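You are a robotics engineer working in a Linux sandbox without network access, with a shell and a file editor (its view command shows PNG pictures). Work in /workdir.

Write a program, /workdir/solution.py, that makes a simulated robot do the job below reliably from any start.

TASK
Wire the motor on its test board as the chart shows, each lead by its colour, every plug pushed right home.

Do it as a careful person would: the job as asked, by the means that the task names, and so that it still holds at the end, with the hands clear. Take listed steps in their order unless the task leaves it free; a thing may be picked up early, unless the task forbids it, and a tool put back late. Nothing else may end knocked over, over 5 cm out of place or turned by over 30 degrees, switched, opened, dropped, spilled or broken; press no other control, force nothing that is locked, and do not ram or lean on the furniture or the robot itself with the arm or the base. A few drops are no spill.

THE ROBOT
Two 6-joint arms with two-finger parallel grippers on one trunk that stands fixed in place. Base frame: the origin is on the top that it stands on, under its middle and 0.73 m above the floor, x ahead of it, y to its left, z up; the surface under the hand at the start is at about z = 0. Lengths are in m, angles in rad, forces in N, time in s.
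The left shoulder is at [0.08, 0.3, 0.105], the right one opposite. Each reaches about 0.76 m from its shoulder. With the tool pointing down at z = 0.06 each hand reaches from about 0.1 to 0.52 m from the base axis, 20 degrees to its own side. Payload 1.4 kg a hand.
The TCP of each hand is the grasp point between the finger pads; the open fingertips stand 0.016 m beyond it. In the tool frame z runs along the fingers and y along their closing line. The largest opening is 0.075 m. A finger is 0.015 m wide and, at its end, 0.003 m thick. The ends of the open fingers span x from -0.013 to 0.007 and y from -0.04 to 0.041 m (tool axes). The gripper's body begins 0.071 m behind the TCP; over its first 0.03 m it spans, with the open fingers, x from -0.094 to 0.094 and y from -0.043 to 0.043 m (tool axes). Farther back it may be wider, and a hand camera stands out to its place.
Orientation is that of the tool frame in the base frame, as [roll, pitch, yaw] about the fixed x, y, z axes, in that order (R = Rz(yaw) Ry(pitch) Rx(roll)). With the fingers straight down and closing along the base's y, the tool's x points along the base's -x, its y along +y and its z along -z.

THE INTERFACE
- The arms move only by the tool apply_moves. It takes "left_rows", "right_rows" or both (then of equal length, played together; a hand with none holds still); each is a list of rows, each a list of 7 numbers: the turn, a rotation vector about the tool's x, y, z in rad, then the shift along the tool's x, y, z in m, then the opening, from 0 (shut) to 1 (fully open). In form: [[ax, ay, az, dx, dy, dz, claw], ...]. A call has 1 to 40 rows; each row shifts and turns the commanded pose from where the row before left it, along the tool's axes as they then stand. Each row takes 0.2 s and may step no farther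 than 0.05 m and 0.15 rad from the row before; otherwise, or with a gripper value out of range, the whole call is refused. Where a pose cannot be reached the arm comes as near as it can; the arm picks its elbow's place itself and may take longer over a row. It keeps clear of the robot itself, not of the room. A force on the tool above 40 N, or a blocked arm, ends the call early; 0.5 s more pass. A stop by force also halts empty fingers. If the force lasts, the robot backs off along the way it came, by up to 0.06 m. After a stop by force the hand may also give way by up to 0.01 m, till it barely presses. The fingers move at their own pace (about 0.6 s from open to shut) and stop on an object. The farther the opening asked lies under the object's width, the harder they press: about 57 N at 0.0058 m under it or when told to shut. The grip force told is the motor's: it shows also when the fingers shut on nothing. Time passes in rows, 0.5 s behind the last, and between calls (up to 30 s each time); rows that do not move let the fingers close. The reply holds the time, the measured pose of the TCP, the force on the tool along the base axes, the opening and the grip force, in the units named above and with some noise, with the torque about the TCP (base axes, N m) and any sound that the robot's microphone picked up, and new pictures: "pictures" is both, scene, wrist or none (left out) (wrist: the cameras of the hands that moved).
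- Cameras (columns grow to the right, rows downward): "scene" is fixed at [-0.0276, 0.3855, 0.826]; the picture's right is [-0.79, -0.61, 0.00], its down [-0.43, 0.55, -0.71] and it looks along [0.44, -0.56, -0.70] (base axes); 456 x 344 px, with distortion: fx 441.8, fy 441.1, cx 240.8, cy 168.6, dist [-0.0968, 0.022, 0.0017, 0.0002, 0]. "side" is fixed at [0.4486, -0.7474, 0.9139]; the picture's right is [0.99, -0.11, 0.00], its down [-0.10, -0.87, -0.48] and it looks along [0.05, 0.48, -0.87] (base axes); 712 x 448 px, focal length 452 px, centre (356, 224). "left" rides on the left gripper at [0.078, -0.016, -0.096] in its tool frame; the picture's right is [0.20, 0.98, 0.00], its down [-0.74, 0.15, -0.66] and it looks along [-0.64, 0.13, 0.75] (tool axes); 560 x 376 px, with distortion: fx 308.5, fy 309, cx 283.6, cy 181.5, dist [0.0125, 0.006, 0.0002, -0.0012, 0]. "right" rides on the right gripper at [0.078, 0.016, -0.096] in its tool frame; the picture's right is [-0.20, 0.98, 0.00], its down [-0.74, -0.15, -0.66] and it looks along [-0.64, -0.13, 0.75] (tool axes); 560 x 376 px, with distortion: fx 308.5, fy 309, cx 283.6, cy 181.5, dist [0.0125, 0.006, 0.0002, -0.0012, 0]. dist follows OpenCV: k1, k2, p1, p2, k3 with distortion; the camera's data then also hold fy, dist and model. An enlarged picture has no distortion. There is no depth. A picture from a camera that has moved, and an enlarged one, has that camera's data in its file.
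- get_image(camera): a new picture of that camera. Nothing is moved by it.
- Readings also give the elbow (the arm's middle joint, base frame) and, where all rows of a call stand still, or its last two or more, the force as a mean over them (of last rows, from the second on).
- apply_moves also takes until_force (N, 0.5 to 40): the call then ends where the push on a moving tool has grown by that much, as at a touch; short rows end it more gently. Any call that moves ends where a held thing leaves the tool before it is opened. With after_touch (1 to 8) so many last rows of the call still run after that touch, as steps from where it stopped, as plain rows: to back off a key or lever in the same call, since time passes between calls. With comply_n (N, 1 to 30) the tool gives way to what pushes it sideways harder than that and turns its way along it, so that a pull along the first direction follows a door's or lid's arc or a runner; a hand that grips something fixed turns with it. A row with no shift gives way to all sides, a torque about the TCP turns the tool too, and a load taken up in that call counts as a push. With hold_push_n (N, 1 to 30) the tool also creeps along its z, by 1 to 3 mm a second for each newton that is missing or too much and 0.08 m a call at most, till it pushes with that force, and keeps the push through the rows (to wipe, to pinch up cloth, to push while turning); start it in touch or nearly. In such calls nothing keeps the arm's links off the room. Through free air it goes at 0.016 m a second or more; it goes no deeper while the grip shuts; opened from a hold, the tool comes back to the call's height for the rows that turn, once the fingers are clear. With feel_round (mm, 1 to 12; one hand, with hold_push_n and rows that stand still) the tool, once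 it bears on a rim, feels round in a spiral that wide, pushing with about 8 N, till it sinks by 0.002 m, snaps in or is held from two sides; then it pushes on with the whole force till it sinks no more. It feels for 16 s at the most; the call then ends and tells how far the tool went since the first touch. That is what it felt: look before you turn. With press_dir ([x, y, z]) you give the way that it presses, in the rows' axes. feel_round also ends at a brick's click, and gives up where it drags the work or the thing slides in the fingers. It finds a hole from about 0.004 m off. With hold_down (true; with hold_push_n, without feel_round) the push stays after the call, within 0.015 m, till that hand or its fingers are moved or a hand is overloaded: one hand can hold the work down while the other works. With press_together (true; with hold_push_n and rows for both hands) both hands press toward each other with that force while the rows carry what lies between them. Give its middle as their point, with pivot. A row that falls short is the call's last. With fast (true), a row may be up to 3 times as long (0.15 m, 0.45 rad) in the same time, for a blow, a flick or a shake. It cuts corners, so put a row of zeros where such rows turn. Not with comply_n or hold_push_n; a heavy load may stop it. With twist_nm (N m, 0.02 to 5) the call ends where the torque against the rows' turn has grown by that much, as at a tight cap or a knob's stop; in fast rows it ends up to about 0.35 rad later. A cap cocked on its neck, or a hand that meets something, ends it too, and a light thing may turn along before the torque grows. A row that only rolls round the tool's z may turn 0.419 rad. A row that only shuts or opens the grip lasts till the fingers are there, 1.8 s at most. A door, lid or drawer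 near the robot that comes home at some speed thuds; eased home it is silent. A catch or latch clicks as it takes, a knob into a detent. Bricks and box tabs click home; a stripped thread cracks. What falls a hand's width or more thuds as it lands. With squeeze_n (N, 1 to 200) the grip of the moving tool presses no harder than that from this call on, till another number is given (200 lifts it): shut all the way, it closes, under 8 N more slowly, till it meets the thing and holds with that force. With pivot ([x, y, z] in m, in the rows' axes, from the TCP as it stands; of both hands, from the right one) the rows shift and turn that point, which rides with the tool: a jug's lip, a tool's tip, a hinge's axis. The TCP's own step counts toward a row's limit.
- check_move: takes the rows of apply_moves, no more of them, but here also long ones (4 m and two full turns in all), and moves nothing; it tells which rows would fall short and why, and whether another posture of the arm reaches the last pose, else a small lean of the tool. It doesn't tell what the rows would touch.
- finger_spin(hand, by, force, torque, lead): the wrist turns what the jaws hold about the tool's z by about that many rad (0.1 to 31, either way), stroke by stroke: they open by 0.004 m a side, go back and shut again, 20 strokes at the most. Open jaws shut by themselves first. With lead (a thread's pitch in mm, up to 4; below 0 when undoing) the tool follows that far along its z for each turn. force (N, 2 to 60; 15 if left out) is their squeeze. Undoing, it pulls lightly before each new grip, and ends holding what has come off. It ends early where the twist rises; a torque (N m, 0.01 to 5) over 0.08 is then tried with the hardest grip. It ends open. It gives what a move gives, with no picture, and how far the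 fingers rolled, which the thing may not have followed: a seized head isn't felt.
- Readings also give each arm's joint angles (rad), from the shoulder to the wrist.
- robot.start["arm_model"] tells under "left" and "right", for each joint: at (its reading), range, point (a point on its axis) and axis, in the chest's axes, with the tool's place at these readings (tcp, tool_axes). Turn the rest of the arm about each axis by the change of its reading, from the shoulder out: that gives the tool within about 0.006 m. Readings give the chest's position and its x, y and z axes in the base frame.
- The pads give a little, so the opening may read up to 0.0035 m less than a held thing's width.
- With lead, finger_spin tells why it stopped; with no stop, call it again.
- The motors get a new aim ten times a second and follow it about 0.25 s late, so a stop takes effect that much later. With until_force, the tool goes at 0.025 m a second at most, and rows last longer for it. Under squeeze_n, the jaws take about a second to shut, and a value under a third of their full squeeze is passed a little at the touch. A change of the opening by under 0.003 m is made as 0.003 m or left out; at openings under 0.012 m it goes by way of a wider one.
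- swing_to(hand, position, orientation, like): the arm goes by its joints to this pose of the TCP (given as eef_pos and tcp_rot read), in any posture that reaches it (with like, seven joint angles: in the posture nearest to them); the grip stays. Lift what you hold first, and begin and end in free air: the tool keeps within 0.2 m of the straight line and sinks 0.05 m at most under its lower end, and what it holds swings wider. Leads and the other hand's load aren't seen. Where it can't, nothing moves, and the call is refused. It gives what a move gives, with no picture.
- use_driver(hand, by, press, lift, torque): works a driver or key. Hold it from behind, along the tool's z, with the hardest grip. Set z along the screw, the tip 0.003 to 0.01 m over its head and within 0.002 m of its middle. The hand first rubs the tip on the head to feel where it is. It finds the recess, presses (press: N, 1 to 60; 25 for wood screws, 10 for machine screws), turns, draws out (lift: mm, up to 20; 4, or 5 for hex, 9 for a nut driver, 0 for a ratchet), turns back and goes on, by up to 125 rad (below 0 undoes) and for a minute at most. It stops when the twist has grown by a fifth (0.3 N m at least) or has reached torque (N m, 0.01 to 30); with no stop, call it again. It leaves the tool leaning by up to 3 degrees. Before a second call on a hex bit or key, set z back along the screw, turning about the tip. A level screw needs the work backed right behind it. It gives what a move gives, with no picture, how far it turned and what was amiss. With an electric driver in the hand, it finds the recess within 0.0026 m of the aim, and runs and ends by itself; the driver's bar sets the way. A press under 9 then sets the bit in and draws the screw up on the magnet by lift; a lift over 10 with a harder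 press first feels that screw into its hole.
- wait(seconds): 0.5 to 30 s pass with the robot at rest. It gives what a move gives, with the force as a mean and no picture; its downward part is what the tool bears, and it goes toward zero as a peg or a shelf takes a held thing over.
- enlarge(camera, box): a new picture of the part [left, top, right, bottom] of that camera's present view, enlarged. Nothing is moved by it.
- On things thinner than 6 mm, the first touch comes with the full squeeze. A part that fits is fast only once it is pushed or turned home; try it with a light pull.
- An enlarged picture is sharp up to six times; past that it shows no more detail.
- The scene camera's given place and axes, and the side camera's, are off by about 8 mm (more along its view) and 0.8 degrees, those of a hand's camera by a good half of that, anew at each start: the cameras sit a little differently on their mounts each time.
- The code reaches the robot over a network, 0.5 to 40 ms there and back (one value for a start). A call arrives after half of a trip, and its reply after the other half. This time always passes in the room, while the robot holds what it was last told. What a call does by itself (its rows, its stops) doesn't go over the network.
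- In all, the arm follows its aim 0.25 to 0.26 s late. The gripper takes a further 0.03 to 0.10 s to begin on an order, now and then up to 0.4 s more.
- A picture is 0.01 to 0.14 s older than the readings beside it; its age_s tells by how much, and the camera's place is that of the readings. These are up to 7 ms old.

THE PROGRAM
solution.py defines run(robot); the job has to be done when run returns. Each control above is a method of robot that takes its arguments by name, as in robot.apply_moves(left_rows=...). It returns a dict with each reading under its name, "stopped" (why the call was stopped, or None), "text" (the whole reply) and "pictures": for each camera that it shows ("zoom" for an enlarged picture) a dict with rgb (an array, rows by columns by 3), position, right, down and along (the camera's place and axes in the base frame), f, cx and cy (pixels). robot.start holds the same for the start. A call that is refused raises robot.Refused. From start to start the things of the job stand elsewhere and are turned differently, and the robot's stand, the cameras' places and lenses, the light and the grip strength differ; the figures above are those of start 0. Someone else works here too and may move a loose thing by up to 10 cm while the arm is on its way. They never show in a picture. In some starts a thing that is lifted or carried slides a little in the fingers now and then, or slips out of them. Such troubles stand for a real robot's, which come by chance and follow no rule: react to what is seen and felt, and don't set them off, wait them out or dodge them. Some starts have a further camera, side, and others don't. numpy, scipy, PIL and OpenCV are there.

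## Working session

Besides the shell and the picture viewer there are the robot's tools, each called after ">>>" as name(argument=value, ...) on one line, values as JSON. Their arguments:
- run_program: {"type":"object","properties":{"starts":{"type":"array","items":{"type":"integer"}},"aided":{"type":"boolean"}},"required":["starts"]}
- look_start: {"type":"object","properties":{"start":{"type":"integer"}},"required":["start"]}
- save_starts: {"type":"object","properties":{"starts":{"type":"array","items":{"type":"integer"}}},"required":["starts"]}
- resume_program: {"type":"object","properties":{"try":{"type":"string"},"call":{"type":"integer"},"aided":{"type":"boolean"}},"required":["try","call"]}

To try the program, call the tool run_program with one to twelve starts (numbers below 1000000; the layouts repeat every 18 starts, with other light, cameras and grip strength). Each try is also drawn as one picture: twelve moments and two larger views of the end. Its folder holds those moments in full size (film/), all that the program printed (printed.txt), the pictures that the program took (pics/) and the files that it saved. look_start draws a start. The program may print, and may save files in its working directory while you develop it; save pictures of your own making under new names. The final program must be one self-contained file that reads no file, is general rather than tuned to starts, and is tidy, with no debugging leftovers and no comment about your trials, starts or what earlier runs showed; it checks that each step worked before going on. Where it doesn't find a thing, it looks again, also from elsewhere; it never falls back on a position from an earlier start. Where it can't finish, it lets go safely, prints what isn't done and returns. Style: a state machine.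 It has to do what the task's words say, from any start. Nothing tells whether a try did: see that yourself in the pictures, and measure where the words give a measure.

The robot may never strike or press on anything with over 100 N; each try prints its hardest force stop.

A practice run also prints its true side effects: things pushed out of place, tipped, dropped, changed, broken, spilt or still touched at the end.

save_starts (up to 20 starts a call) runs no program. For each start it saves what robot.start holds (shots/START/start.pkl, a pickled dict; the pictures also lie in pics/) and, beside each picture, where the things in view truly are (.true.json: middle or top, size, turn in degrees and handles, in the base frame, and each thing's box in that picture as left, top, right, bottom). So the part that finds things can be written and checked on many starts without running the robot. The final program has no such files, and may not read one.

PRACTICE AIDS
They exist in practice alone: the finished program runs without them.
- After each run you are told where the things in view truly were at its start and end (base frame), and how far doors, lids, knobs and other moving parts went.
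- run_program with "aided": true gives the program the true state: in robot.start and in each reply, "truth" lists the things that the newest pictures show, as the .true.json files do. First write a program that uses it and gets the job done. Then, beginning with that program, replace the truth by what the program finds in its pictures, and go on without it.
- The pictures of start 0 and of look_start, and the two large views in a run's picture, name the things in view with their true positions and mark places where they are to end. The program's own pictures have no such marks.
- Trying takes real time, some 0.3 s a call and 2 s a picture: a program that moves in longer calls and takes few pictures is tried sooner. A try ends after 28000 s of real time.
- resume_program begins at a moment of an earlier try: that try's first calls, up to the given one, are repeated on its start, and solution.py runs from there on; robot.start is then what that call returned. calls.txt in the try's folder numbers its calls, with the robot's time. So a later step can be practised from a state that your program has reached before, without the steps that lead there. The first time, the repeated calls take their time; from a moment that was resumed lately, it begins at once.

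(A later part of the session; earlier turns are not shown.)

```bash
cd /workdir; cat s/i_job.py
```

```text
# ------------------------------------------------------------------ the job
HOIST, PROUD, SURE, ROUND, ROUNDS = .54, .0015, 1.48, 8, 3
IN_HAND = np.array([.012, 0, .022])
AROUND = [(.27, .03, 0), (.3, .22, 0), (.27, -.16, 0), (.06, -.22, 0), (-.3, -.08, 0), (-.3, .14, 0), (0, 0, 0), (-.47, .05, 0), (.46, .05, 0)]


class Job:
    """The state machine. Each state is a method that returns the next one, or raises Trouble."""

    def __init__(self, robot):
        self.robot = robot
        self.arms = [Arm(robot, hand) for hand in ('left', 'right')]
        self.arm = self.worker = self.B = self.C = self.wiring = self.held = self.anchor = self.landed = None
        self.calibrated, self.views, self.seated, self.eyes = [], [], {}, []
        self.loose, self.tries = {colour: [] for colour in COLOURS}, dict.fromkeys(COLOURS, 0)
        self.looks, self.presses = dict.fromkeys(SOCKETS, 0), dict.fromkeys(SOCKETS, 0)
        self.setbacks, self.socket, self.proud, self.shaken = 0, None, set(), False
        self.fixtures = [post(np.eye(4), (.02, 0), .032, 1.), post(np.eye(4), (.02, 0), .05, .03)]
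        self.fixtures += [cube(picture['position'], .07) for name, picture in robot.start['pictures'].items() if name in ('scene', 'side')]

    # ---- what stands in the room
    def other(self):
        return self.arms[self.arm is self.arms[0]]

    def standing(self):
        return [post(self.B, SOCKETS[name], BODY_RADIUS, .09) for name in self.seated if name != self.socket]

    def cables(self, height=.16):
        """Where the cables of the seated plugs may be; the loop of a whole lead falls toward the motor."""
        zones = []
        for colour in COLOURS:
            ends = np.array([SOCKETS[name] for name in self.seated if self.seated[name] == colour])
            if len(ends):
                (x0, y0), (x1, y1) = ends.min(0), ends.max(0)
                zones.append(solid(self.B, (x0, x1, y0, .07 if len(ends) > 1 else y1), height, rounding=.008))
        return np.reshape(zones, (-1, 16))

    def solids(self, cables=0., arm=None):
        """All that the moving arm must keep clear of, with the cables up to a height; or the `arm`, once the other has made way."""
        other = self.arms[(arm or self.arm) is self.arms[0]]
        chart = [solid(self.B, (-.28, .28, .125, .45), .28)] if self.C is None else chart_solids(self.C)
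        limbs = [] if other is self.arm else [cube(ball[:3], ball[3]) for ball in other.balls(other.q, FULL_GAP)[0][::-2]]
        return np.array([*self.fixtures, post(np.eye(4), other.base, BASE_RADIUS, BASE_TOP), *board_solids(self.B), *chart, *limbs,
                         *self.standing(), *(self.cables(cables) if cables else [])])

    def clutter(self):
        """The solids together with the loose plugs."""
        return np.array([*self.solids(), *(plug_solid(plug) for plugs in self.loose.values() for plug in plugs)])

    def hole(self, name):
        return ap(self.B, [*SOCKETS[name], TOP])

    def farness(self, name):
        """How far a socket lies toward the end of the board that is away from the working arm, where plugs are best reared."""
        return -np.sign(ap(inv(self.B), self.worker.base)[0]) * SOCKETS[name][0]

    def ends(self, colour):
        return sorted(self.wiring[colour], key=self.farness, reverse=True)

    def leads(self):
        """The leads in their turn: those at the far end last, and at each end the back row first, where no loop is in the way yet."""
        return sorted(self.wiring, key=lambda colour: (sum(map(self.farness, self.wiring[colour])) > 0,
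                                                       -sum(SOCKETS[name][1] for name in self.wiring[colour])))

    def plugging(self, arm, held, name):
        return plan_plugging(arm, held, self.hole(name), self.solids(arm=arm), self.cables())

    def best_hold(self, *names):
        """The arm and the hold on a plug that suit these sockets best."""
        def cost(arm, angle):
            return sum(self.plugging(arm, held_plug(angle + slip), name)[0] for name in names for slip in rad([-2.5, 0, 2.5])) / 3

        options = [(cost(arm, angle) + 3 * abs(angle - WORK_ANGLE) + 2 * (arm is not self.worker), arm, angle)
                   for arm in self.arms for angle in rad(np.arange(-1, 48, 5))]
        least, arm, angle = min(options, key=lambda option: option[0])
        P('  hold', names, arm.hand, round(deg(angle)), round(least, 2))  #D
        if least == np.inf:
            raise Trouble(f'no hand reaches {" and ".join(names)}')
        return arm, held_plug(angle)

    # ---- moving
    def travel(self, q, floor=.02, pace=1., rest=3):
        """Go to joint angles by a clear way. A plug whose lead is fast at its other end goes high over that end, with the cable lifted."""
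        if q is None:
            raise Trouble('a place is out of reach')
        arm, leash = self.arm, (self.anchor, LEAD_REACH) if self.held and self.anchor is not None else None
        here, way = arm.T[:3, 3], (arm.pose(q) - arm.T)[:3, 3] * [1, 1, 0]
        if leash and np.linalg.norm(way) > .16:
            crest = self.over(here + way * np.clip((self.anchor - here) @ way / (way @ way), .3, .7), .26)
            if crest is not None and np.linalg.norm(arm.pose(crest)[:3, 3] - self.anchor) < LEAD_REACH:
                arm.follow(arm.route(crest, self.solids(.14), floor=floor, leash=leash), pace=pace, rest=0)
        arm.follow(arm.route(q, self.solids(.14), floor=floor, leash=leash), pace=pace, rest=rest)

    def come_over(self, T):
        """Go above the pose T, as high over the cables as the arm can reach."""
        out = unit((T[:3, 3] - self.arm.base) * [1, 1, 0])
        poses = [shifted(T, height * UP + away * out) for height in (.085, .06, .04, .02) for away in (0, .02, -.02)]
        self.travel(next((q for q in map(self.arm.reach, poses) if q is not None), None), floor=.04, pace=.7)

    def shift(self, by, pace=.5, rest=3):
        self.arm.follow(self.arm.line(shifted(self.arm.T, by)), pace=pace, rest=rest)

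    def over(self, at, height):
        """Joint angles that have the hand over a place, leaning no more than it must."""
        out = (at - self.arm.base) * [1, 1, 0]
        at = self.arm.base + unit(out) * np.clip(np.linalg.norm(out), .2 + .2 * height, .62 - .2 * height) + height * UP
        return self.arm.lean(frame(attitude(bearing(-out), 0), at))

    def hold(self, plug):
        self.held = plug
        self.arm.load = np.zeros((0, 4)) if plug is None else plug_balls(plug)

    def grips(self):
        return self.arm.gap == 0 and .008 < self.arm.span < .0135

    def let_go(self):
        self.arm.grip(OPEN_TO_PASS)
        self.hold(None)
        self.shift(.05 * unit(3 * UP - self.arm.T[:3, 2]))

    def park(self):
        q = np.array([self.arm.q[0], -.55, .35, 1., 0, 0])
        self.travel(q, rest=0)
        self.travel(np.r_[np.sign(self.arm.base[1]) * .6, q[1:]])

    def use(self, arm):
        """Make this the moving arm, after the other one has been put out of its way."""
        if arm is not self.arm:
            self.arm = self.arms[arm is self.arms[0]]
            self.park()
            self.arm = arm
        if arm not in self.calibrated:
            self.calibrate()

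    # ---- seeing
    def face(self, target, distance, best_tilt=-.1):
        """Bring the hand's camera where it sees a place, from elsewhere than lately; tells whether that could be done."""
        self.arm.gap = .015
        q = vantage(self.arm, target, self.solids(.16), np.array(board_solids(self.B) + chart_solids(self.C)), self.eyes[-6:], distance, best_tilt)
        if q is not None:
            self.travel(q, floor=.06)
            self.eyes.append(self.arm.eye)
        return q is not None

    def calibrate(self):
        """Look at the board from many sides, and learn from that how the arm's readings err."""
        arm, start, rng, sights, views = self.arm, self.B, np.random.default_rng(0), [], []
        arm.gap = FULL_GAP
        while len(sights) < 8:
            if len(views) > 24:
                raise Trouble('the board is not seen well enough')
            solids, wary, options = self.solids(.16), len(sights) < 2, []
            for _ in range(600):
                target = ap(self.B, [rng.uniform(-.1, .12), rng.uniform(-.1, -.03), TOP])
                q = arm.reach(camera_pose(arm, target, bearing(arm.base - target) + rng.uniform(-1.7, 1.7), rng.uniform(0, .7),
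                                          rng.uniform(.28 if wary else .19, .42)), .1)
                if q is not None and arm.room(q, solids, floor=.08) > (.03 if wary else .02):
                    novelty = min([np.linalg.norm((q - read) * [2, 1, 1, 1, 2, 1]) for read, _ in views] + [9])
                    options.append((novelty - .4 * np.linalg.norm(q - arm.q), q))
            if not options:
                raise Trouble('no place to look at the board from')
            arm.follow(arm.route(max(options, key=lambda option: option[0])[1], solids, .03 if wary else .015, .06), rest=4)
            view = arm.look()
            views.append((arm.read, view))
            CB = match_discs(view, inv(view.T) @ self.B, .06 if len(sights) < 3 else .025)
            if CB is not None:
                CB, covariance, rims = fit_edges(view, CB, .01)
                if (rims > .6).sum() >= 3:
                    sights.append((arm.read, view, CB, covariance))
                    self.B, misfit, tips = calibrate(arm, sights, start, .002 if self.calibrated else .015)
        P('cal', arm.hand, len(views), round(misfit, 2), tips, deg(arm.offset), self.B[:2, 3], deg(bearing(self.B[:, 0])))  #D
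        for read, view in views:
            view.T = arm.pose(read + arm.error(read + arm.offset)) @ arm.mount
            self.views.append(view)
        if self.calibrated:
            self.B = start
        self.calibrated.append(arm)

    def survey(self):
        """Bring the places of the loose plugs up to date from a new picture; returns those of the lead in work that it shows."""
        view, seen = self.arm.look(), {}
        supports, screens = np.array(board_solids(self.B)), np.array(chart_solids(self.C)[:1] + self.standing())
        for colour, known in self.loose.items():
            count = 2 - list(self.seated.values()).count(colour)
            seen[colour] = [plug for plug in find_loose(view, colour, supports, screens) if plug.score > 1.2][:count] if count else []
            hidden = [plug for plug in known if np.isnan(view.sample(view.pixels(plug.at(np.array([[0, MIDDLE]]))))).any()
                      and all(np.linalg.norm(plug.tip - other.tip) > .015 for other in seen[colour])]
            self.loose[colour] = (seen[colour] + hidden)[:count]
        import sys; keep(sys._getframe(1).f_code.co_name.replace('refine', 'near'), self, loose={c: [(p.tip, p.axis, p.score) for p in ps] for c, ps in seen.items()})  #D
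        return seen[self.colour]

    def refine(self, within):
        """Find the plug that is to be picked again, now from close by and `within` a distance of its place; None if it is not seen."""
        def moved(plug):
            return np.linalg.norm(plug.at(MIDDLE) - self.plug.at(MIDDLE))

        plug = min((plug for plug in self.survey() if moved(plug) < within), key=moved, default=None)
        rough = plug or self.plug
        fit = fit_loose(self.arm.look(ap(inv(self.arm.T), rough.at(.027)), .11), rough)
        P('  lying', plug is not None, (rough.at(MIDDLE) - self.plug.at(MIDDLE)) * 1000, round(deg(wrap(bearing(rough.axis) - bearing(self.plug.axis)))), round(rough.score, 2), 'fit', (fit.at(MIDDLE) - rough.at(MIDDLE)) * 1000, deg([wrap(bearing(fit.axis) - bearing(rough.axis)), fit.axis[2]]), round(fit.score, 2))  #D
        keep('lying', self, rough=(rough.tip, rough.axis), fit=(fit.tip, fit.axis))  #D
        return fit if fit.score > .45 and np.linalg.norm(fit.at(MIDDLE) - rough.at(MIDDLE)) < .025 else plug

    def look_in_hand(self):
        if not self.grips():
            raise Trouble('the plug is gone from the fingers')
        return self.arm.look(IN_HAND, .1)

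    def measure_held(self, *views):
        """Find the plug between the fingers; the views since it last moved there count together."""
        mount = self.arm.mount
        plug = find_held(views, mount, self.colour, self.held, rad(np.arange(-15, 26, 5)))
        P('  held', plug.tip * 1000, deg([grip_angle(plug), plug.axis[1]]), round(plug.score, 2)); keep('held', self, held=(plug.tip, plug.axis), before=(self.held.tip, self.held.axis), views=[slim(v) for v in views[:-1]])  #D
        joint = self.held_views and find_held([*self.held_views[:2], *views], mount, self.colour, self.held, [])
        if joint: P('  joint', joint.tip * 1000, deg([grip_angle(joint), joint.axis[1]]), round(joint.score, 2))  #D
        if joint and joint.score > plug.score - .08:
            plug, self.held_views = joint, [*self.held_views, *views]
        else:
            self.held_views = list(views)
        if plug.score < .6:
            raise Trouble('the plug in the hand is not seen')
        self.hold(plug)

    def board_here(self, least=.9):
        """The board's pose as the hand's camera has it now, and how much of each socket's rim is seen."""
        view = self.arm.look()
        CB, _, rims = fit_edges(view, inv(view.T) @ self.B, .004)
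        if (rims > .6).sum() < 2:
            moved = match_discs(view, inv(view.T) @ self.B, .02)
            if moved is not None:
                CB, _, rims = max((CB, _, rims), fit_edges(view, moved, .004), key=lambda fit: fit[2].sum())
        keep('board', self, CB=CB)  #D
        if rims[rims > .25].sum() < least:
            raise Trouble('the sockets are not seen')
        P('  board', (ap(view.T @ CB, [*SOCKETS[self.socket or 'E'], TOP]) - self.hole(self.socket or 'E')) * 1000, deg(logr((view.T @ CB @ inv(self.B))[:3, :3])), ' '.join(f'{r * 10:.0f}' for r in rims))  #D
        return view.T @ CB, dict(zip(SOCKETS, rims))

    def standing_out(self, board, name):
        """How far the plug in a socket stands out of it; None if that is not to be seen from here."""
        home = Plug(ap(board, [*SOCKETS[name], TOP - PIN_LENGTH]), -board[:3, 2])
        out, score = fit_standing(self.arm.look(ap(inv(self.arm.T), home.at(MIDDLE))), self.seated[name], home)
        P('  out', name, round(out * 1000, 1), round(score, 2)); keep('seated', self, home=(home.tip, home.axis), fit=(home.at(out), home.axis), name=name)  #D
        return out if score > .45 else None

    # ---- the states: getting ready
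    def find_board(self):
        cameras = [name for name in ('scene', 'side') if name in self.robot.start['pictures']]
        camera = cameras[self.setbacks % len(cameras)]
        self.B = search_board(View(self.robot.get_image(camera=camera)['pictures'][camera]))[1]
        self.worker = min(self.arms, key=lambda arm: np.linalg.norm(arm.base - self.B[:3, 3]))
        self.use(self.worker)
        return self.read_chart
< truncated lines 255-438 >
...2 - rad(tilt)
                T = shifted(Grasp(way, 0, 0, tilt).pose(plug), (.002 + abs(np.sin(pitch)) * (GRIP_BACK if way * pitch < 0 else .018)) * UP)
                q = arm.reach(T)
                if q is not None and arm.room(q, self.solids(), OPEN_TO_PASS, -.02, False) > .005:
                    self.travel(arm.lean(shifted(T, .04 * UP)), pace=.6, rest=0)
                    arm.follow(arm.line(T), pace=.4)
                    self.loose[self.colour].insert(0, plug)
                    self.let_go()
                    P('  laid', ap(inv(self.B), plug.at(MIDDLE)), tilt); film(self)  #D
                    return self.choose
        raise Trouble('no place to lay the plug')

    def rear(self):
        """Turn the plug between the lightly shut fingers, with its tip against the wall of a block."""
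        arm, held = self.arm, self.held
        fit = arm is self.worker and self.grasp.square and self.grasp.way > 0
        rearing = fit and plan_rearing(arm, held, self.B, self.solids(), self.cables(), self.anchor)
        if not rearing:
            return self.lay
        if self.anchor is None and self.landed is None and self.side(rearing.spot) != self.side(arm.T[:3, 3]):
            self.landed = self.side(rearing.spot)
            return self.hoist
        lean, tilt, toward = rearing.lean, rearing.tilt, rearing.toward
        P('  site', ap(inv(self.B), rearing.spot), round(deg(bearing(self.B[:3, :3].T @ toward))), deg([lean, tilt]))  #D
        T = rearing.pose(lean, tilt)
        self.travel(arm.lean(shifted(T, .03 * UP - .016 * toward)), floor=.01, pace=.7, rest=0)
        arm.follow(arm.line(shifted(T, .002 * UP - .01 * toward)), pace=.5)
        arm.settle(shifted(T, -.01 * toward), held.tip, .002, tries=3)
        arm.follow(arm.line(T, step=.004), push=2.5 * toward, point=held.tip, pace=.3)
        rearing.spot = rearing.spot - toward * (arm.miss(T, GRIP_POINT, 0)[:3] @ toward)
        P('  wall', (arm.miss(T, GRIP_POINT, 0)[:3] @ np.c_[toward, UP] * 1000).round(1)); arm.look(IN_HAND, .12); keep('wall', self)  #D
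        arm.grip(0, 1)
        push = 3.3
        trace = []  #D
        for _ in range(14):
            if lean < rad(45):
                tilt += np.clip(rearing.last_tilt - tilt, -rad(7), rad(7))
            aim = arm.lean(rearing.pose(max(lean - rad(12), UPRIGHT_ANGLE), tilt), GRIP_POINT)
            if aim is None:
                break
            arm.follow([aim], push=push * toward, point=GRIP_POINT, pace=.3)
            before, lean = lean, np.arcsin(np.clip((rearing.spot - ap(arm.T, GRIP_POINT)) @ toward / rearing.length, -1, 1))
            trace.append(f'{push:.1f}:{deg(lean):.0f}+{deg(np.arcsin(arm.T[:3, 2] @ -toward)):.0f}/{(ap(arm.T, GRIP_POINT)[2] - rearing.length * np.cos(lean)) * 1000:.0f}')  #D
            if lean + tilt < WORK_ANGLE + rad(4):
                break
            push = np.clip(push + np.interp(before - lean, rad([2, 6, 14]), [.7, 0, -1.]), 1.5, 3 / np.cos(min(lean, rad(65))))
        P('  arc', *trace)  #D
        arm.grip(0)
        self.hold(held_plug(WORK_ANGLE))
        self.shift(.01 * UP - .03 * toward)
        self.held_views, first = [], self.look_in_hand()
        self.shift(.03 * UP)
        self.measure_held(first, self.look_in_hand())
        if not .028 < (self.held.tip - GRIP_POINT) @ self.held.axis < .047:
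            raise Trouble('the plug is not held by its body')
        if grip_angle(self.held) > STEEPEST_GRIP:
            raise Trouble('the plug has not turned')
        self.upright = True
        if self.anchor is None and self.landed != self.side(self.hole(self.socket)):
            self.landed = self.side(self.hole(self.socket))
            return self.hoist
        return self.hover

    # ---- the states: plugging it in
    def hover(self):
        arm, hole = self.arm, self.hole(self.socket)
        cost, self.bearing = self.plugging(arm, self.held, self.socket)
        P('  plugging', arm.hand, round(cost, 2), self.bearing and round(deg(wrap(self.bearing - bearing(arm.base - hole)))))  #D
        if self.bearing is None:
            return self.relay
        self.come_over(plugging_pose(self.held, hole, UP, self.bearing))
        first = self.look_in_hand()
        arm.follow(arm.line(plugging_pose(self.held, hole + .015 * UP, UP, self.bearing), self.held.tip), pace=.5, rest=3)
        self.measure_held(first, self.look_in_hand())
        self.misses = 0
        return self.aim

    def relay(self):
        """The plug is held too much askew for its socket: set it into a spare one, where it can be gripped anew."""
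        arm, hold = self.best_hold(self.socket)
        costs = {name: self.plugging(self.arm, self.held, name)[0] + self.plugging(arm, hold, name)[0] +
                 10 * np.linalg.norm(self.hole(name) - self.hole(self.socket))
                 for name in SOCKETS if name not in self.seated and name not in self.wiring[self.colour]}
        if min(costs.values(), default=np.inf) == np.inf:
            raise Trouble('the plug is held askew')
        self.socket = min(costs, key=costs.get)
        return self.hover

    def aim(self):
        arm, board = self.arm, self.board_here()[0]
        self.mouth, self.up = ap(board, [*SOCKETS[self.socket], TOP]), board[:3, 2]
        aside = .0013 * heading(2.4 * self.misses) * (self.misses > 1)
        self.goal = plugging_pose(self.held, self.mouth + aside, self.up, self.bearing)
        arm.follow(arm.line(shifted(self.goal, .005 * self.up), self.held.tip, .004), pace=.3)
        miss = arm.settle(shifted(self.goal, .0025 * self.up), self.held.tip, .0008, upright=.3)
        P('  aimed', round(miss * 1000, 1), self.off())  #D
        return self.enter

    def off(self):  #D
        return (self.arm.miss(self.goal, self.held.tip, 57.3) * [1000, 1000, 1000, 1, 1, 1]).round(1)  #D

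    def bear(self, force):
        """Push the held plug along its socket; tells whether it was heard to snap in."""
        return 'snap' in self.arm.follow([self.arm.q], push=-force * self.up, point=self.held.tip, pace=.3)

    def depth(self):
        return (self.mouth - ap(self.arm.T, self.held.tip)) @ self.up

    def enter(self):
        """Set the pin in lightly. If it stands on the rim instead, learn from that touch where its tip is."""
        arm, sunk = self.arm, shifted(self.goal, -.004 * self.up)
        arm.follow(arm.line(sunk, self.held.tip, .003), pace=.2)
        trace = [self.off()[:3]]  #D
        for _ in range(3):
            if self.depth() < .0025:
                arm.settle(sunk, self.held.tip, .0005, upright=.3, tries=1)
                trace.append(self.off()[:3])  #D
        self.bear(8)
        trace.append(self.off()[:3])  #D
        if .0025 < self.depth() < .0065:
            self.bear(13)
        P('  entry', *trace, 'N', self.off())  #D
        if self.depth() > .0065:
            return self.press
        self.misses += 1
        self.bear(2)
        first, board = self.look_in_hand(), inv(arm.T) @ self.board_here()[0]
        self.shift(.015 * self.up, .3)
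        self.measure_held(first, self.look_in_hand())
        mouth, up, eye = ap(board, [*SOCKETS[self.socket], TOP]), board[:3, 2], arm.mount[:3, 3]
        tip = eye + (self.held.tip - eye) * ((mouth - eye) @ up) / ((self.held.tip - eye) @ up)
        P('  MISS', (self.held.tip - mouth) * 1000, (tip - mouth) * 1000)  #D
        if self.misses > 5:
            raise Trouble('the pin does not find the socket')
        if np.linalg.norm(tip - self.held.tip) < .003 and np.linalg.norm(tip - mouth) > .002:
            self.hold(Plug(tip, self.held.axis))
        return self.aim

    def press(self):
        """Push harder by steps, till one step after the snap."""
        snapped = False
        trace = []  #D
        for force in range(15, 37, 3):
            heard = self.bear(force)
            trace.append(f'{force}:{self.off()[2]}/{self.arm.reply[self.arm.hand + "_contact_force"][2]}' + '*' * heard)  #D
            if snapped:
                break
            snapped = heard
        P('  press', *trace, self.off())  #D
        self.bear(0)
        if snapped or heard or self.socket in self.seated:
            return self.release
        self.withdraw()
        self.misses += 1
        if self.misses > 5:
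            raise Trouble('the plug does not snap in')
        self.held_views, first = [], self.look_in_hand()
        self.shift(.01 * self.up, .3)
        self.measure_held(first, self.look_in_hand())
        return self.aim if grip_angle(self.held) < STEEPEST_GRIP else self.lay

    def release(self):
        name = self.socket
        if name not in self.seated:
            self.seated[name] = self.colour
            self.loose[self.colour] = self.loose[self.colour][:self.anchor is None]
        self.looks[name] = 0
        self.proud.discard(name)
        self.let_go()
        self.judge(name, *self.board_here(0))
        film(self)  #D
        self.shift(.05 * UP, rest=0)
        return self.choose

    # ---- the states: checking and putting right
    def judge(self, name, board, rims):
        """Take note of a plug that stands proud or is gone; tells whether the picture shows how things are."""
        out = self.standing_out(board, name)
        if out is None and rims[name] > .85:
            del self.seated[name]
        elif out is not None and out > PROUD:
            self.proud.add(name)
        return out is not None or name not in self.seated

    def inspect(self):
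        """Look the plugs over once more, since a dragged cable may have lifted one."""
        names = [name for name in SOCKETS if name in self.seated and self.looks[name] < 3]
        if not names:
            return self.finish
        self.use(self.worker)
        self.socket = None
        names = [name for name in names if np.linalg.norm(self.hole(name) - self.hole(names[0])) < .095]
        for name in names:
            self.looks[name] += 1
        self.face(np.mean([self.hole(name) for name in names], 0) + .02 * UP, .22, .1)
        sight = self.board_here(0)
        for name in names:
            if self.judge(name, *sight):
                self.looks[name] = 3
        return self.choose

    def regrip(self, *later):
        """Take hold of the plug that stands in the socket, in a way that suits the `later` sockets too."""
        name = self.socket
        arm, held = self.best_hold(name, *later)
        self.use(arm)
        self.bearing, arm.gap = self.plugging(arm, held, name)[1], OPEN_TO_PASS + .004
        if self.bearing is None:
            raise Trouble('the other arm is in the way')
        T = plugging_pose(held, self.hole(name), UP, self.bearing)
        self.come_over(T)
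        arm.follow(arm.line(shifted(T, .025 * UP)), pace=.5, rest=3)
        board = self.board_here(0)[0]
        out = self.standing_out(board, name) or 0
        self.mouth, self.up = ap(board, [*SOCKETS[name], TOP]), board[:3, 2]
        self.goal = plugging_pose(held, self.mouth, self.up, self.bearing)
        T = shifted(self.goal, (out - PIN_LENGTH) * self.up)
        arm.follow(arm.line(T), pace=.4)
        arm.settle(T, GRIP_POINT, .0015, tries=4)
        arm.grip(0)
        P('  regripped', arm.span, (arm.miss(T, GRIP_POINT, 57.3) * [1000, 1000, 1000, 1, 1, 1]).round(1)); film(self)  #D
        if not self.grips():
            raise Trouble('the grip missed the plug')
        self.held_views = []
        self.hold(held)

    def reseat(self):
        self.regrip()
        return self.press

    def move_over(self):
        """Take a plug out of the spare socket, to put it into its own."""
        name = next(name for name in self.ends(self.colour) if name not in self.seated)
        self.regrip(name)
        self.withdraw()
        del self.seated[self.socket]
        self.socket = name
        self.shift(.06 * UP, rest=0)
        return self.hover

    def withdraw(self):
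        """Pull the held plug, harder by steps, till its pin is clear of the socket."""
        self.bear(-3)
        for force in range(6, 37, 3):
            if self.depth() < .002:
                self.bear(0)
                self.arm.follow(self.arm.line(shifted(self.goal, .015 * self.up), self.held.tip), pace=.4)
                return
            self.bear(-force)
            P('  pull', force, self.off())  #D
        self.bear(0)
        self.let_go()
        raise Trouble('the plug does not come out')

    def unplug(self):
        """Draw the lead's first plug again, so that the lead can be paid out afresh."""
        self.socket = next(name for name in self.seated if self.seated[name] == self.colour)
        self.regrip()
        self.withdraw()
        del self.seated[self.socket]
        self.anchor, self.upright, self.landed, self.setbacks = None, True, self.side(self.mouth), 0
        self.shift(.06 * UP, rest=0)
        self.plug = self.held.moved(self.arm.T)
        return self.hoist

    def drop(self):
        self.let_go()
        return self.choose

    def finish(self):
        if self.arm is not None:
            self.park()
        film(self, .3)  #D
        return None

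    def recover(self, state):
        """The state that follows when one has had trouble."""
        self.setbacks += 1
        if state == self.finish:
            return None
        if self.wiring is None:
            return self.find_board if self.setbacks < 3 else self.finish
        self.shaken |= state in (self.rear, self.hover, self.aim, self.enter, self.reseat, self.move_over, self.unplug) or bool(self.arm.reply.get('stopped'))
        if self.held and self.grips() and self.socket not in self.seated and state not in (self.lay, self.drop):
            return self.lay
        if self.arm.gap == 0:
            return self.drop
        if self.anchor is not None and state in (self.seek, self.plan, self.approach, self.pick) and self.setbacks % 3 == 0:
            return self.unplug
        return self.choose

    def report(self):
        if self.wiring is None:
            print('Not done: the board or the chart was not made out, so nothing is wired.')
        for colour, names in (self.wiring or {}).items():
            for name in names:
                if self.seated.get(name) != colour:
                    print(f'Not done: the {colour} lead is not plugged into {name}.')
                elif name in self.proud:
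                    print(f'Not done: the {colour} plug in {name} is not right home.')


def run(robot):
    job = Job(robot)
    state = job.find_board
    while state:
        P(state.__name__, getattr(job, 'colour', ''), getattr(job, 'socket', ''), 'call', robot.calls)  #D
        try:
            state = state()
        except Exception as why:
            P('TROUBLE', why if isinstance(why, Trouble) else traceback.format_exc()); film(job)  #D
            TROUBLES.append(why)  #D
            if len(TROUBLES) > STOP: return  #D
            state = job.recover(state)
        if robot.calls > LIMIT: return  #D
    job.report()
```

```bash
cd /workdir; sed -n 252,442p s/i_job.py
```

```text
        self.worker = min(self.arms, key=lambda arm: np.linalg.norm(arm.base - self.B[:3, 3]))
        self.use(self.worker)
        return self.read_chart

    def read_chart(self):
        """Find the chart in the pictures taken so far, and look at it till its lines are plain."""
        self.C, views = search_chart(self.views, self.B)[1], []
        for across in (0, -.08, .08, 0, -.08, .08):
            self.face(ap(self.C @ CHART_FACE, [across, .15, .02]), .38, .5)
            views.append(self.arm.look())
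            score, self.C = search_chart(self.views + views, self.B)
            self.wiring = read_chart(views[-3:], self.C) or read_chart(self.views + views, self.C)
            P('chart', round(score, 2), ap(self.C, [0, .0965, 0]), deg(bearing(self.C[:, 0])), self.wiring, read_chart(views, self.C) is not None)  #D
            REC.append(dict(tag='chart', views=[slim(v) for v in views], B=self.B))  #D
            if self.wiring:
                self.setbacks = 0
                return self.choose
        raise Trouble('the chart is not read')

    def locate(self):
        """See whether the board still stands where it did."""
        self.shaken = False
        self.use(self.worker)
        for slack in (.025, .05, .08):
            self.face(ap(self.B, [0, -.05, TOP]), .32, .3)
            view = self.arm.look()
            guesses = [inv(view.T) @ self.B, match_discs(view, inv(view.T) @ self.B, slack)]
            CB, _, rims = max((fit_edges(view, CB, .01) for CB in guesses if CB is not None), key=lambda fit: fit[2].sum())
            B = view.T @ CB
            P('  located', (B - self.B)[:3, 3] * 1000, round(deg(bearing((inv(self.B) @ B)[:, 0])), 1), ' '.join(f'{r * 10:.0f}' for r in rims))  #D
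            if (rims > .6).sum() >= 4:
                if np.abs(ap(B, HOLES) - ap(self.B, HOLES))[:, :2].max() > .008:
                    self.B = flat(*B[:2, 3], bearing(B[:, 0]))
                break
        return self.choose

    def take_up(self, colour, socket):
        if socket != self.socket:
            self.setbacks, self.eyes, self.failed = 0, [], []
        self.colour, self.socket = colour, socket
        self.anchor = next((self.hole(name) + .04 * UP for name in self.seated if self.seated[name] == colour and name != socket), None)

    def choose(self):
        """Take up the next thing to be done; a lead that has had many tries waits till the others have had theirs."""
        if self.shaken:
            return self.locate
        for name, colour in self.seated.items():
            if name not in self.wiring[colour] and self.tries[colour] < ROUND * ROUNDS:
                self.tries[colour] += 1
                self.take_up(colour, name)
                return self.move_over
            if name in self.proud and self.presses[name] < 3:
                self.presses[name] += 1
                self.take_up(colour, name)
                return self.reseat
        todo = [(colour, name) for colour in self.leads() for name in self.ends(colour)
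                if name not in self.seated and self.tries[colour] < ROUND * ROUNDS - 1]
        if not todo:
            return self.inspect
        self.take_up(*min(todo, key=lambda item: self.tries[item[0]] // ROUND))
        self.tries[self.colour] += 1
        return self.seek

    # ---- the states: fetching a plug
    def seek(self):
        """Look for a loose plug of the lead: where it was last, then all round the board."""
        self.use(self.worker)
        places = [plug.at(MIDDLE) for plug in self.loose[self.colour][:1]]
        around = [at for at in ap(self.B, AROUND) if self.anchor is None or np.linalg.norm(at - self.anchor) < .45]
        doubtful = []
        for place in places + sorted(around, key=lambda at: np.linalg.norm(at - (places + around)[0])):
            for distance in (.28, .18):
                seen = self.face(place, distance) and self.survey()
                if not seen:
                    break
                if seen[0].score > SURE:
                    return self.plan
                doubtful, place = doubtful + seen[:1] * (distance < .2), seen[0].at(MIDDLE)
        if not doubtful:
            raise Trouble(f'no loose {self.colour} plug is seen')
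        self.loose[self.colour] = [max(doubtful, key=lambda plug: plug.score)]
        return self.plan

    def elbow_room(self, plug):
        """From the place where a plug is gripped to the nearest other loose plug's axis."""
        others = [other.at(np.linspace(0, .055, 12)) for plugs in self.loose.values() for other in plugs
                  if np.linalg.norm(other.at(MIDDLE) - plug.at(MIDDLE)) > .008]
        return np.linalg.norm((np.reshape(others, (-1, 3)) - plug.at(GRIP_BACK))[:, :2], axis=1).min(initial=1)

    def plan(self):
        """Settle which plug is taken, by which arm and how."""
        options = []
        for arm in (self.worker, self.other()):
            for plug in self.loose[self.colour]:
                grasp, cost = plan_grasp(arm, plug, self.solids(arm=arm), self.failed)
                cost += np.interp(self.elbow_room(plug), [.012, .028], [40, 0]) + np.interp(plug.score, [1.2, 1.5], [60, 0])
                options += [(cost + 110 * (arm is not self.worker), arm, plug, grasp)] if grasp else []
            if any(option[0] < 130 for option in options):
                break
        if not options:
            raise Trouble(f'the {self.colour} plug is out of reach')
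        _, arm, self.plug, self.grasp = min(options, key=lambda option: option[0])
        P('  plan', arm.hand, ap(inv(self.B), self.plug.at(MIDDLE)), round(deg(bearing(self.B[:3, :3].T @ self.plug.axis))), round(self.plug.score, 2), self.grasp.way, deg([self.grasp.skew, self.grasp.roll, self.grasp.tilt]), round(_))  #D
        self.use(arm)
        return self.approach

    def approach(self):
        """Go over the plug, till a look from there finds it where it was thought to be."""
        arm = self.arm
        for _ in range(3):
            T = self.grasp.pose(self.plug)
            arm.gap = OPEN_TO_LOOK
            stops = (arm.lean(shifted(T, -back * T[:3, 2])) for back in (.065, .045, .03))
            self.travel(next((q for q in stops if q is not None), None))
            plug = self.refine(.13)
            grasp = plug and plan_grasp(arm, plug, self.solids(), self.failed)[0]
            if not grasp:
                break
            self.plug, self.grasp = plug, grasp
            change = inv(T) @ grasp.pose(plug)
            if np.linalg.norm(change[:3, 3]) < .02 and np.linalg.norm(logr(change[:3, :3])) < rad(25):
                return self.pick
        raise Trouble('the plug is not where it was')

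    def pick(self):
        arm, grasp = self.arm, self.grasp
        T = grasp.pose(self.plug)
        arm.follow(arm.line(shifted(T, -.028 * T[:3, 2])), pace=.6, rest=3)
        plug = self.refine(.015) or self.plug
        T = grasp.pose(plug)
        arm.gap = np.clip(self.elbow_room(plug) - .003, grasp.gap - .01, grasp.gap)
        arm.settle(shifted(T, -.014 * T[:3, 2]), GRIP_POINT, .0015, upright=.5)
        arm.follow(arm.line(shifted(T, -.002 * UP), step=.005), push=-2 * UP, pace=.3)
        P('  gap', arm.gap, arm.miss(T, GRIP_POINT, 0)[:3] * 1000)  #D
        self.failed.append(T)
        if arm.miss(T, GRIP_POINT, 0)[2] < -.0075:
            self.shift(.035 * UP)
            raise Trouble('the fingers do not get down to the plug')
        arm.grip(0)
        lying = plug.moved(inv(arm.T))
        P('  grip', arm.span, lying.at(GRIP_BACK) * 1000, round(deg(grip_angle(lying))))  #D
        self.shift(.035 * UP)
        film(self); arm.look(np.array([0, 0, .01]), .12); keep('picked', self)  #D
        if not self.grips():
            raise Trouble('the grip missed the plug')
        self.hold(held_plug(grip_angle(lying), np.clip((lying.tip - GRIP_POINT) @ lying.axis, .03, .044)))
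        self.plug, self.upright, self.landed, self.failed = plug, False, None, []
        self.loose[self.colour] = [other for other in self.loose[self.colour] if np.linalg.norm(other.tip - plug.tip) > .01][:self.anchor is None]
        return self.rear

    def side(self, at):
        """The end of the board, as the sign of its x, that a place is nearer to."""
        return np.sign(ap(inv(self.B), at)[0])

    def hoist(self):
        """Lift the lead till it hangs free of the others, and pay it out on the bare table at the end of the board where it is to land."""
        arm, ends = self.arm, np.array([self.landed, 1, 1])
        for height in (.15, .3, .42, HOIST):
            self.travel(self.over(self.plug.at(.09), height), pace=.5, rest=0)
        arm.send([], rest=6)
        film(self)  #D
        spots = ap(self.B, ends * grid(.28, .37, -.12, .11, .02, 0).reshape(-1, 3))
        self.loose[self.colour] = []
        cost = np.abs(np.linalg.norm(spots - self.hole(self.socket), axis=1) - .22) / 2 + np.abs(np.linalg.norm(spots - arm.base, axis=1) - .33) / 2
        spot = spots[(cost - np.minimum(distances(self.clutter(), spots), .17)).argmin()]
        drop, end = spot - .07 * unit(spot - arm.base), ap(self.B, ends * [.22, SOCKETS[self.socket][1] / 2, 0])
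        self.travel(self.over(drop, HOIST), pace=.4, rest=5)
        for t, height in ((0, .4), (.1, .33), (.5, .25), (.8, .16), (1, .11)):
            self.travel(self.over(drop + t * (end - drop), height), pace=.4, rest=0)
        self.plug = Plug(spot, unit(spot - end))
        self.loose[self.colour] = [self.plug]
        P('  spot', ap(inv(self.B), spot)); film(self)  #D
        return self.hover if self.upright else self.rear

    def lay(self):
        """Put the plug down where the working arm can take it well."""
        arm, clutter, way, options = self.arm, self.clutter(), np.sign(grip_angle(self.held)), []
        home = ap(self.B, [.25 * self.side(arm.T[:3, 3]), -.02, 0]) if self.anchor is None else self.anchor
        for at in ap(self.B, grid(-.33, .34, -.24, .1, .03, BODY_RADIUS).reshape(-1, 3)):
            cost = np.linalg.norm(at - home) + 3 * max(.075 - distances(clutter, at[None])[0], 0) + max(ap(inv(self.B), at)[1], 0)
            cost += np.interp(np.linalg.norm(at - self.worker.base), [.15, .27, .38, .6], [.3, 0, 0, .3]) + .3 * np.linalg.norm(at - arm.T[:3, 3])
            for turn in rad([0, -30, 30, -60, 60, -80, 80]):
                axis = heading(bearing(self.worker.base - at) + turn)
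                options.append((cost + .03 * abs(turn), Plug(at + MIDDLE * axis, axis)))
        for _, plug in sorted(options, key=lambda option: option[0]):
            for tilt in sorted(range(0, 36, 5), key=lambda tilt: abs(grip_angle(self.held) - way * np.pi / 2 - rad(tilt))):
                pitch = grip_angle(self.held) - way * np.pi / 2 - rad(tilt)
                T = shifted(Grasp(way, 0, 0, tilt).pose(plug), (.002 + abs(np.sin(pitch)) * (GRIP_BACK if way * pitch < 0 else .018)) * UP)
                q = arm.reach(T)
                if q is not None and arm.room(q, self.solids(), OPEN_TO_PASS, -.02, False) > .005:
                    self.travel(arm.lean(shifted(T, .04 * UP)), pace=.6, rest=0)
```

>>> run_program(starts=[11,5,1,12])

```text
start 11: the program ran to its end; ended at 1706 s after 1780 calls; force stops 3, the hardest at 44 N; side effects: none; picture: runs/042_start11/film.png
truly, at the start (base frame, m): brown lead middle [0.416, -0.27, 0.002]; brown plug middle [0.389, -0.158, 0.006], turned 10.0 degrees; brown plug middle [0.425, -0.156, 0.006], turned 6.0 degrees; blue lead middle [0.233, -0.16, 0.002]; blue plug middle [0.213, -0.048, 0.006], turned 5.0 degrees; blue plug middle [0.248, -0.045, 0.006], turned 5.0 degrees; green lead middle [0.564, -0.196, 0.002]; green plug middle [0.507, -0.096, 0.006], turned 26.0 degrees; green plug middle [0.541, -0.084, 0.006], turned 22.0 degrees; red lead middle [0.344, -0.164, 0.004]; red plug middle [0.375, -0.052, 0.006], turned -29.0 degrees; red plug middle [0.407, -0.07, 0.006], turned -30.0 degrees; white lead middle [0.32, -0.272, 0.002]; white plug middle [0.261, -0.174, 0.006], turned 26.0 degrees; white plug middle [0.294, -0.16, 0.006], turned 23.0 degrees; wiring chart middle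 [0.526, 0.219, 0.133], turned -93.0 degrees
truly, at the end (base frame, m): brown lead middle [0.267, 0.265, 0.064]; brown plug middle [0.227, 0.211, 0.061], turned -176.0 degrees; brown plug middle [0.265, 0.286, 0.061], turned 23.0 degrees; blue lead middle [0.244, 0.214, 0.081]; blue plug middle [0.22, 0.281, 0.061], turned 79.0 degrees; blue plug middle [0.182, 0.206, 0.061], turned -165.0 degrees; green lead middle [0.207, 0.226, 0.083]; green plug middle [0.187, 0.162, 0.061], turned 155.0 degrees; green plug middle [0.175, 0.277, 0.061], turned 59.0 degrees; red lead middle [0.296, 0.089, 0.074]; red plug middle [0.244, 0.049, 0.061], turned 134.0 degrees; red plug middle [0.236, 0.122, 0.061], turned 128.0 degrees; white lead middle [0.248, 0.075, 0.085]; white plug middle [0.199, 0.044, 0.061], turned 114.0 degrees; white plug middle [0.191, 0.117, 0.061], turned 62.0 degrees; motor test board middle [0.266, 0.177, 0.048], turned -84.0 degrees

start 5: the program ran to its end; ended at 1214 s after 1196 calls; force stops 0; side effects: none; picture: runs/042_start5/film.png
truly, at the start (base frame, m): brown lead middle [0.663, -0.293, 0.002]; brown plug middle [0.568, -0.229, 0.006], turned 53.0 degrees; brown plug middle [0.593, -0.202, 0.006], turned 49.0 degrees; blue lead middle [0.491, -0.441, 0.002]; blue plug middle [0.401, -0.371, 0.006], turned 45.0 degrees; blue plug middle [0.427, -0.346, 0.006], turned 45.0 degrees; green lead middle [0.701, -0.246, 0.002]; green plug middle [0.609, -0.177, 0.006], turned 50.0 degrees; green plug middle [0.635, -0.152, 0.006], turned 46.0 degrees; red lead middle [0.626, -0.357, 0.002]; red plug middle [0.534, -0.29, 0.006], turned 108.0 degrees; red plug middle [0.559, -0.264, 0.006], turned -141.0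 degrees; white lead middle [0.578, -0.399, 0.002]; white plug middle [0.48, -0.339, 0.006], turned 55.0 degrees; white plug middle [0.503, -0.311, 0.006], turned 51.0 degrees; motor test board middle [0.335, -0.139, 0.048], turned -46.0 degrees
truly, at the end (base frame, m): brown lead middle [0.315, -0.052, 0.077]; brown plug middle [0.284, -0.136, 0.061], turned -175.0 degrees; brown plug middle [0.267, -0.054, 0.061], turned -119.0 degrees; blue lead middle [0.285, -0.11, 0.073]; blue plug middle [0.252, -0.168, 0.061], turned -159.0 degrees; blue plug middle [0.234, -0.086, 0.061], turned 15.0 degrees; green lead middle [0.263, -0.169, 0.088]; green plug middle [0.283, -0.2, 0.061], turned -133.0 degrees; green plug middle [0.202, -0.117, 0.061], turned 69.0 degrees; red lead middle [0.406, -0.182, 0.078]; red plug middle [0.398, -0.253, 0.061], turned 172.0 degrees; red plug middle [0.346, -0.2, 0.061], turned 141.0 degrees; white lead middle [0.384, -0.213, 0.094]; white plug middle [0.365, -0.285, 0.061], turned 169.0 degrees; white plug middle [0.314, -0.231, 0.061], turned 179.0 degrees; motor test board middle [0.335, -0.139, 0.048], turned -46.0 degrees

start 1: the program ran to its end; ended at 2462 s after 2415 calls; force stops 1, the hardest at 44 N; side effects: none; picture: runs/042_start1/film.png
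truly, at the start (base frame, m): brown lead middle [0.427, -0.263, 0.002]; brown plug middle [0.396, -0.152, 0.006], turned 12.0 degrees; brown plug middle [0.432, -0.148, 0.006], turned 8.0 degrees; blue lead middle [0.162, -0.236, 0.002]; blue plug middle [0.108, -0.134, 0.006], turned 21.0 degrees; blue plug middle [0.142, -0.123, 0.006], turned 21.0 degrees; green lead middle [0.484, -0.232, 0.002]; green plug middle [0.468, -0.118, 0.006], turned 5.0 degrees; green plug middle [0.504, -0.119, 0.006], turned 1.0 degrees; red lead middle [0.308, -0.181, 0.003]; red plug middle [0.319, -0.073, 0.006], turned 160.0 degrees; red plug middle [0.351, -0.07, 0.006], turned 162.0 degrees; white lead middle [0.265, -0.186, 0.003]; white plug middle [0.201, -0.089, 0.006], turned -153.0 degrees; white plug middle [0.234, -0.077, 0.006], turned -158.0 degrees; motor test board middle [0.282, 0.168, 0.048], turned -87.0 degrees
truly, at the end (base frame, m): brown lead middle [0.292, 0.202, 0.065]; brown plug middle [0.244, 0.203, 0.061], turned 175.0 degrees; brown plug middle [0.285, 0.277, 0.061], turned -81.0 degrees; blue lead middle [0.271, 0.217, 0.082]; blue plug middle [0.24, 0.274, 0.061], turned 125.0 degrees; blue plug middle [0.2, 0.201, 0.061], turned -166.0 degrees; green lead middle [0.255, 0.21, 0.105]; green plug middle [0.202, 0.156, 0.061], turned 161.0 degrees; green plug middle [0.196, 0.272, 0.061], turned 48.0 degrees; red lead middle [0.297, 0.088, 0.069]; red plug middle [0.253, 0.04, 0.061], turned 166.0 degrees; red plug middle [0.249, 0.114, 0.061], turned 86.0 degrees; white lead middle [0.264, 0.078, 0.084]; white plug middle [0.209, 0.038, 0.061], turned -65.0 degrees; white plug middle [0.204, 0.112, 0.061], turned -130.0 degrees; motor test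 board middle [0.281, 0.168, 0.048], turned -87.0 degrees

start 12: the program ran to its end; ended at 1284 s after 1295 calls; force stops 0; side effects: none; picture: runs/042_start12/film.png
truly, at the start (base frame, m): brown lead middle [0.376, -0.208, 0.003]; brown plug middle [0.357, -0.094, 0.006], turned 179.0 degrees; brown plug middle [0.393, -0.096, 0.006], turned -179.0 degrees; blue lead middle [0.274, -0.248, 0.004]; blue plug middle [0.193, -0.166, 0.006], turned -170.0 degrees; blue plug middle [0.223, -0.145, 0.006], turned -146.0 degrees; green lead middle [0.554, -0.283, 0.002]; green plug middle [0.586, -0.173, 0.006], turned -19.0 degrees; green plug middle [0.618, -0.188, 0.006], turned -23.0 degrees; red lead middle [0.422, -0.297, 0.002]; red plug middle [0.363, -0.198, 0.006], turned 18.0 degrees; red plug middle [0.411, -0.182, 0.006], turned -168.0 degrees; white lead middle [0.256, -0.279, 0.004]; white plug middle [0.276, -0.166, 0.006], turned 146.0 degrees; white plug middle [0.311, -0.178, 0.006], turned 160.0 degrees; motor test board middle [0.341, 0.121, 0.048], turned -92.0 degrees
truly, at the end (base frame, m): brown lead middle [0.381, 0.182, 0.065]; brown plug middle [0.308, 0.16, 0.061], turned 174.0 degrees; brown plug middle [0.356, 0.229, 0.061], turned -151.0 degrees; blue lead middle [0.304, 0.227, 0.072]; blue plug middle [0.311, 0.23, 0.061], turned -153.0 degrees; blue plug middle [0.263, 0.161, 0.061], turned -168.0 degrees; green lead middle [0.246, 0.162, 0.074]; green plug middle [0.261, 0.117, 0.061], turned 161.0 degrees; green plug middle [0.266, 0.232, 0.061], turned 2.0 degrees; red lead middle [0.367, 0.023, 0.106]; red plug middle [0.301, -0.003, 0.061], turned 133.0 degrees; red plug middle [0.304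, 0.071, 0.061], turned 98.0 degrees; white lead middle [0.313, 0.029, 0.086]; white plug middle [0.256, -0.001, 0.061], turned 167.0 degrees; white plug middle [0.259, 0.072, 0.061], turned -47.0 degrees; motor test board middle [0.341, 0.121, 0.048], turned -92.0 degrees
```

```bash
cd /workdir; cp -r s w/s_042; cp solution.py w/sol_042.py; cat w/odd.py; python3 w/odd.py 042 | cut -c1-2500
```

```text
import sys,glob,re
for d in sorted(glob.glob(f'/workdir/runs/{sys.argv[1]}*')):
    try:L=open(d+'/log.txt').read().split('\n')
    except Exception as e:print(d,e);continue
    st='';out=[];n={}
    for l in L:
        w=l.split()
        if not w:continue
        if 'call' in w and not l.startswith(' '):
            st=f"{w[0]} {w[-3]}@{w[-1]}";n[w[0]]=n.get(w[0],0)+1
            if w[0] in('reseat','unplug'):out.append(st.upper())
        if w[0]=='cal':out.append(f'cal {w[1][0]} {w[2]} {w[3]} {w[4]}')
        if w[0]=='chart':out.append(f"chart {w[1]} {'None' if 'None' in l else ''}")
        if w[0] in('TROUBLE','Traceback') or 'Error' in w[0]:out.append(f'[{st}: {l[8:70] if w[0]=="TROUBLE" else l[:90]}]')
        if w[0] in('MISS','ASTRAY'):out.append(f'{w[0]}({st})')
        if w[0]=='press' and l.startswith(' ') and '*' not in l:out.append(f'NOSNAP({st})')
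        if w[0]=='out' and (float(w[2])>1.3 or float(w[3])<.45):out.append(f'out({st}:{w[1]} {w[2]} {w[3]})')
        if w[0]=='held' and float(w[-1])<.75:out.append(f'weak({st} {w[-1]})')
    print(d[14:],st,'|',' '.join(f'{k}{n.get(k,0)}' for k in('pick','hoist','lay','rear','enter','release')),'|',' '.join(out))
042_start1 finish None@2409 | pick24 hoist7 lay13 rear24 enter17 release14 | cal l 8 0.7 True chart 0.89  MISS(enter U1@152) weak(rear L@249 0.69) [enter L@297: the sockets are not seen] [aim L@388: a move was stopped: stopped in row 4 (left hand): the force on] MISS(enter E@856) [hover PE@1059: the plug is gone from the fingers] [seek PE@1070: no loose green plug is seen] [seek PE@1090: no loose green plug is seen] UNPLUG PE@1110 [plan PE@1237: the green plug is out of reach] [plan PE@1250: the green plug is out of reach] MISS(enter Z2@1802) [plan PE@1849: the green plug is out of reach] [plan PE@1853: the green plug is out of reach] [plan PE@1878: the green plug is out of reach] UNPLUG PE@1879 [relay PE@2060: the plug is held askew] [relay PE@2119: the plug is held askew] [relay PE@2180: the plug is held askew] [relay PE@2235: the plug is held askew] ASTRAY(release PE@2326) out(release PE@2326:PE 0.4 0.3) out(inspect PE@2340:L 0.4 0.37) out(inspect PE@2340:PE 0.4 0.29) out(inspect PE@2340:U1 4.0 -0.0) out(inspect None@2345:L 0.4 0.37) out(inspect None@2345:PE 0.4 0.29) out(inspect None@2345:U1 -2.0 -0.0) out(inspect None@2349:L 0.4 0.36) out(inspect None@2349:PE 0.3 0.29) out(inspect None@2349:U1 4.0 -0.0) ASTRAY(inspect None@2353) out(inspect None@2353:Z2 1.9 0.6) RESEAT Z2@2360 NOSNAP(press Z2@2376)
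042_start11 finish None@1775 | pick15 hoist6 lay5 rear15 enter16 release13 | cal l 8 0.64 True chart 0.85  [aim L@240: a move was stopped: stopped in row 21 (left hand): the force o] [seek N@503: no clear way] [seek N@504: no clear way] [seek N@505: no clear way] UNPLUG N@506 [press N@714: a move was stopped: stopped in row 3 (left hand): the force on] out(release N@835:N 3.8 0.67) RESEAT N@843 out(reseat N@843:N 4.2 0.67) [press N@855: a move was stopped: stopped in row 3 (left hand): the force on] RESEAT N@877 NOSNAP(press N@887) MISS(enter PE@1185) ASTRAY(press PE@1214) ASTRAY(press PE@1214) ASTRAY(press PE@1214) ASTRAY(press PE@1214) ASTRAY(press PE@1214) ASTRAY(press PE@1214) NOSNAP(press PE@1214) MISS(enter C2@1610)
042_start12 finish None@1290 | pick12 hoist5 lay2 rear13 enter10 release10 | cal l 8 0.94 True chart 0.84  [seek L@152: no loose brown plug is seen] cal r 9 0.8 True
042_start5 finish None@1190 | pick10 hoist5 lay0 rear10 enter12 release10 | cal r 8 0.77 True chart 0.83  [seek L@172: no loose brown plug is seen] [approach N@424: no clear way] [approach N@431: no clear way] MISS(enter N@500) weak(enter Z2@1114 0.74) MISS(enter Z2@1114)
```

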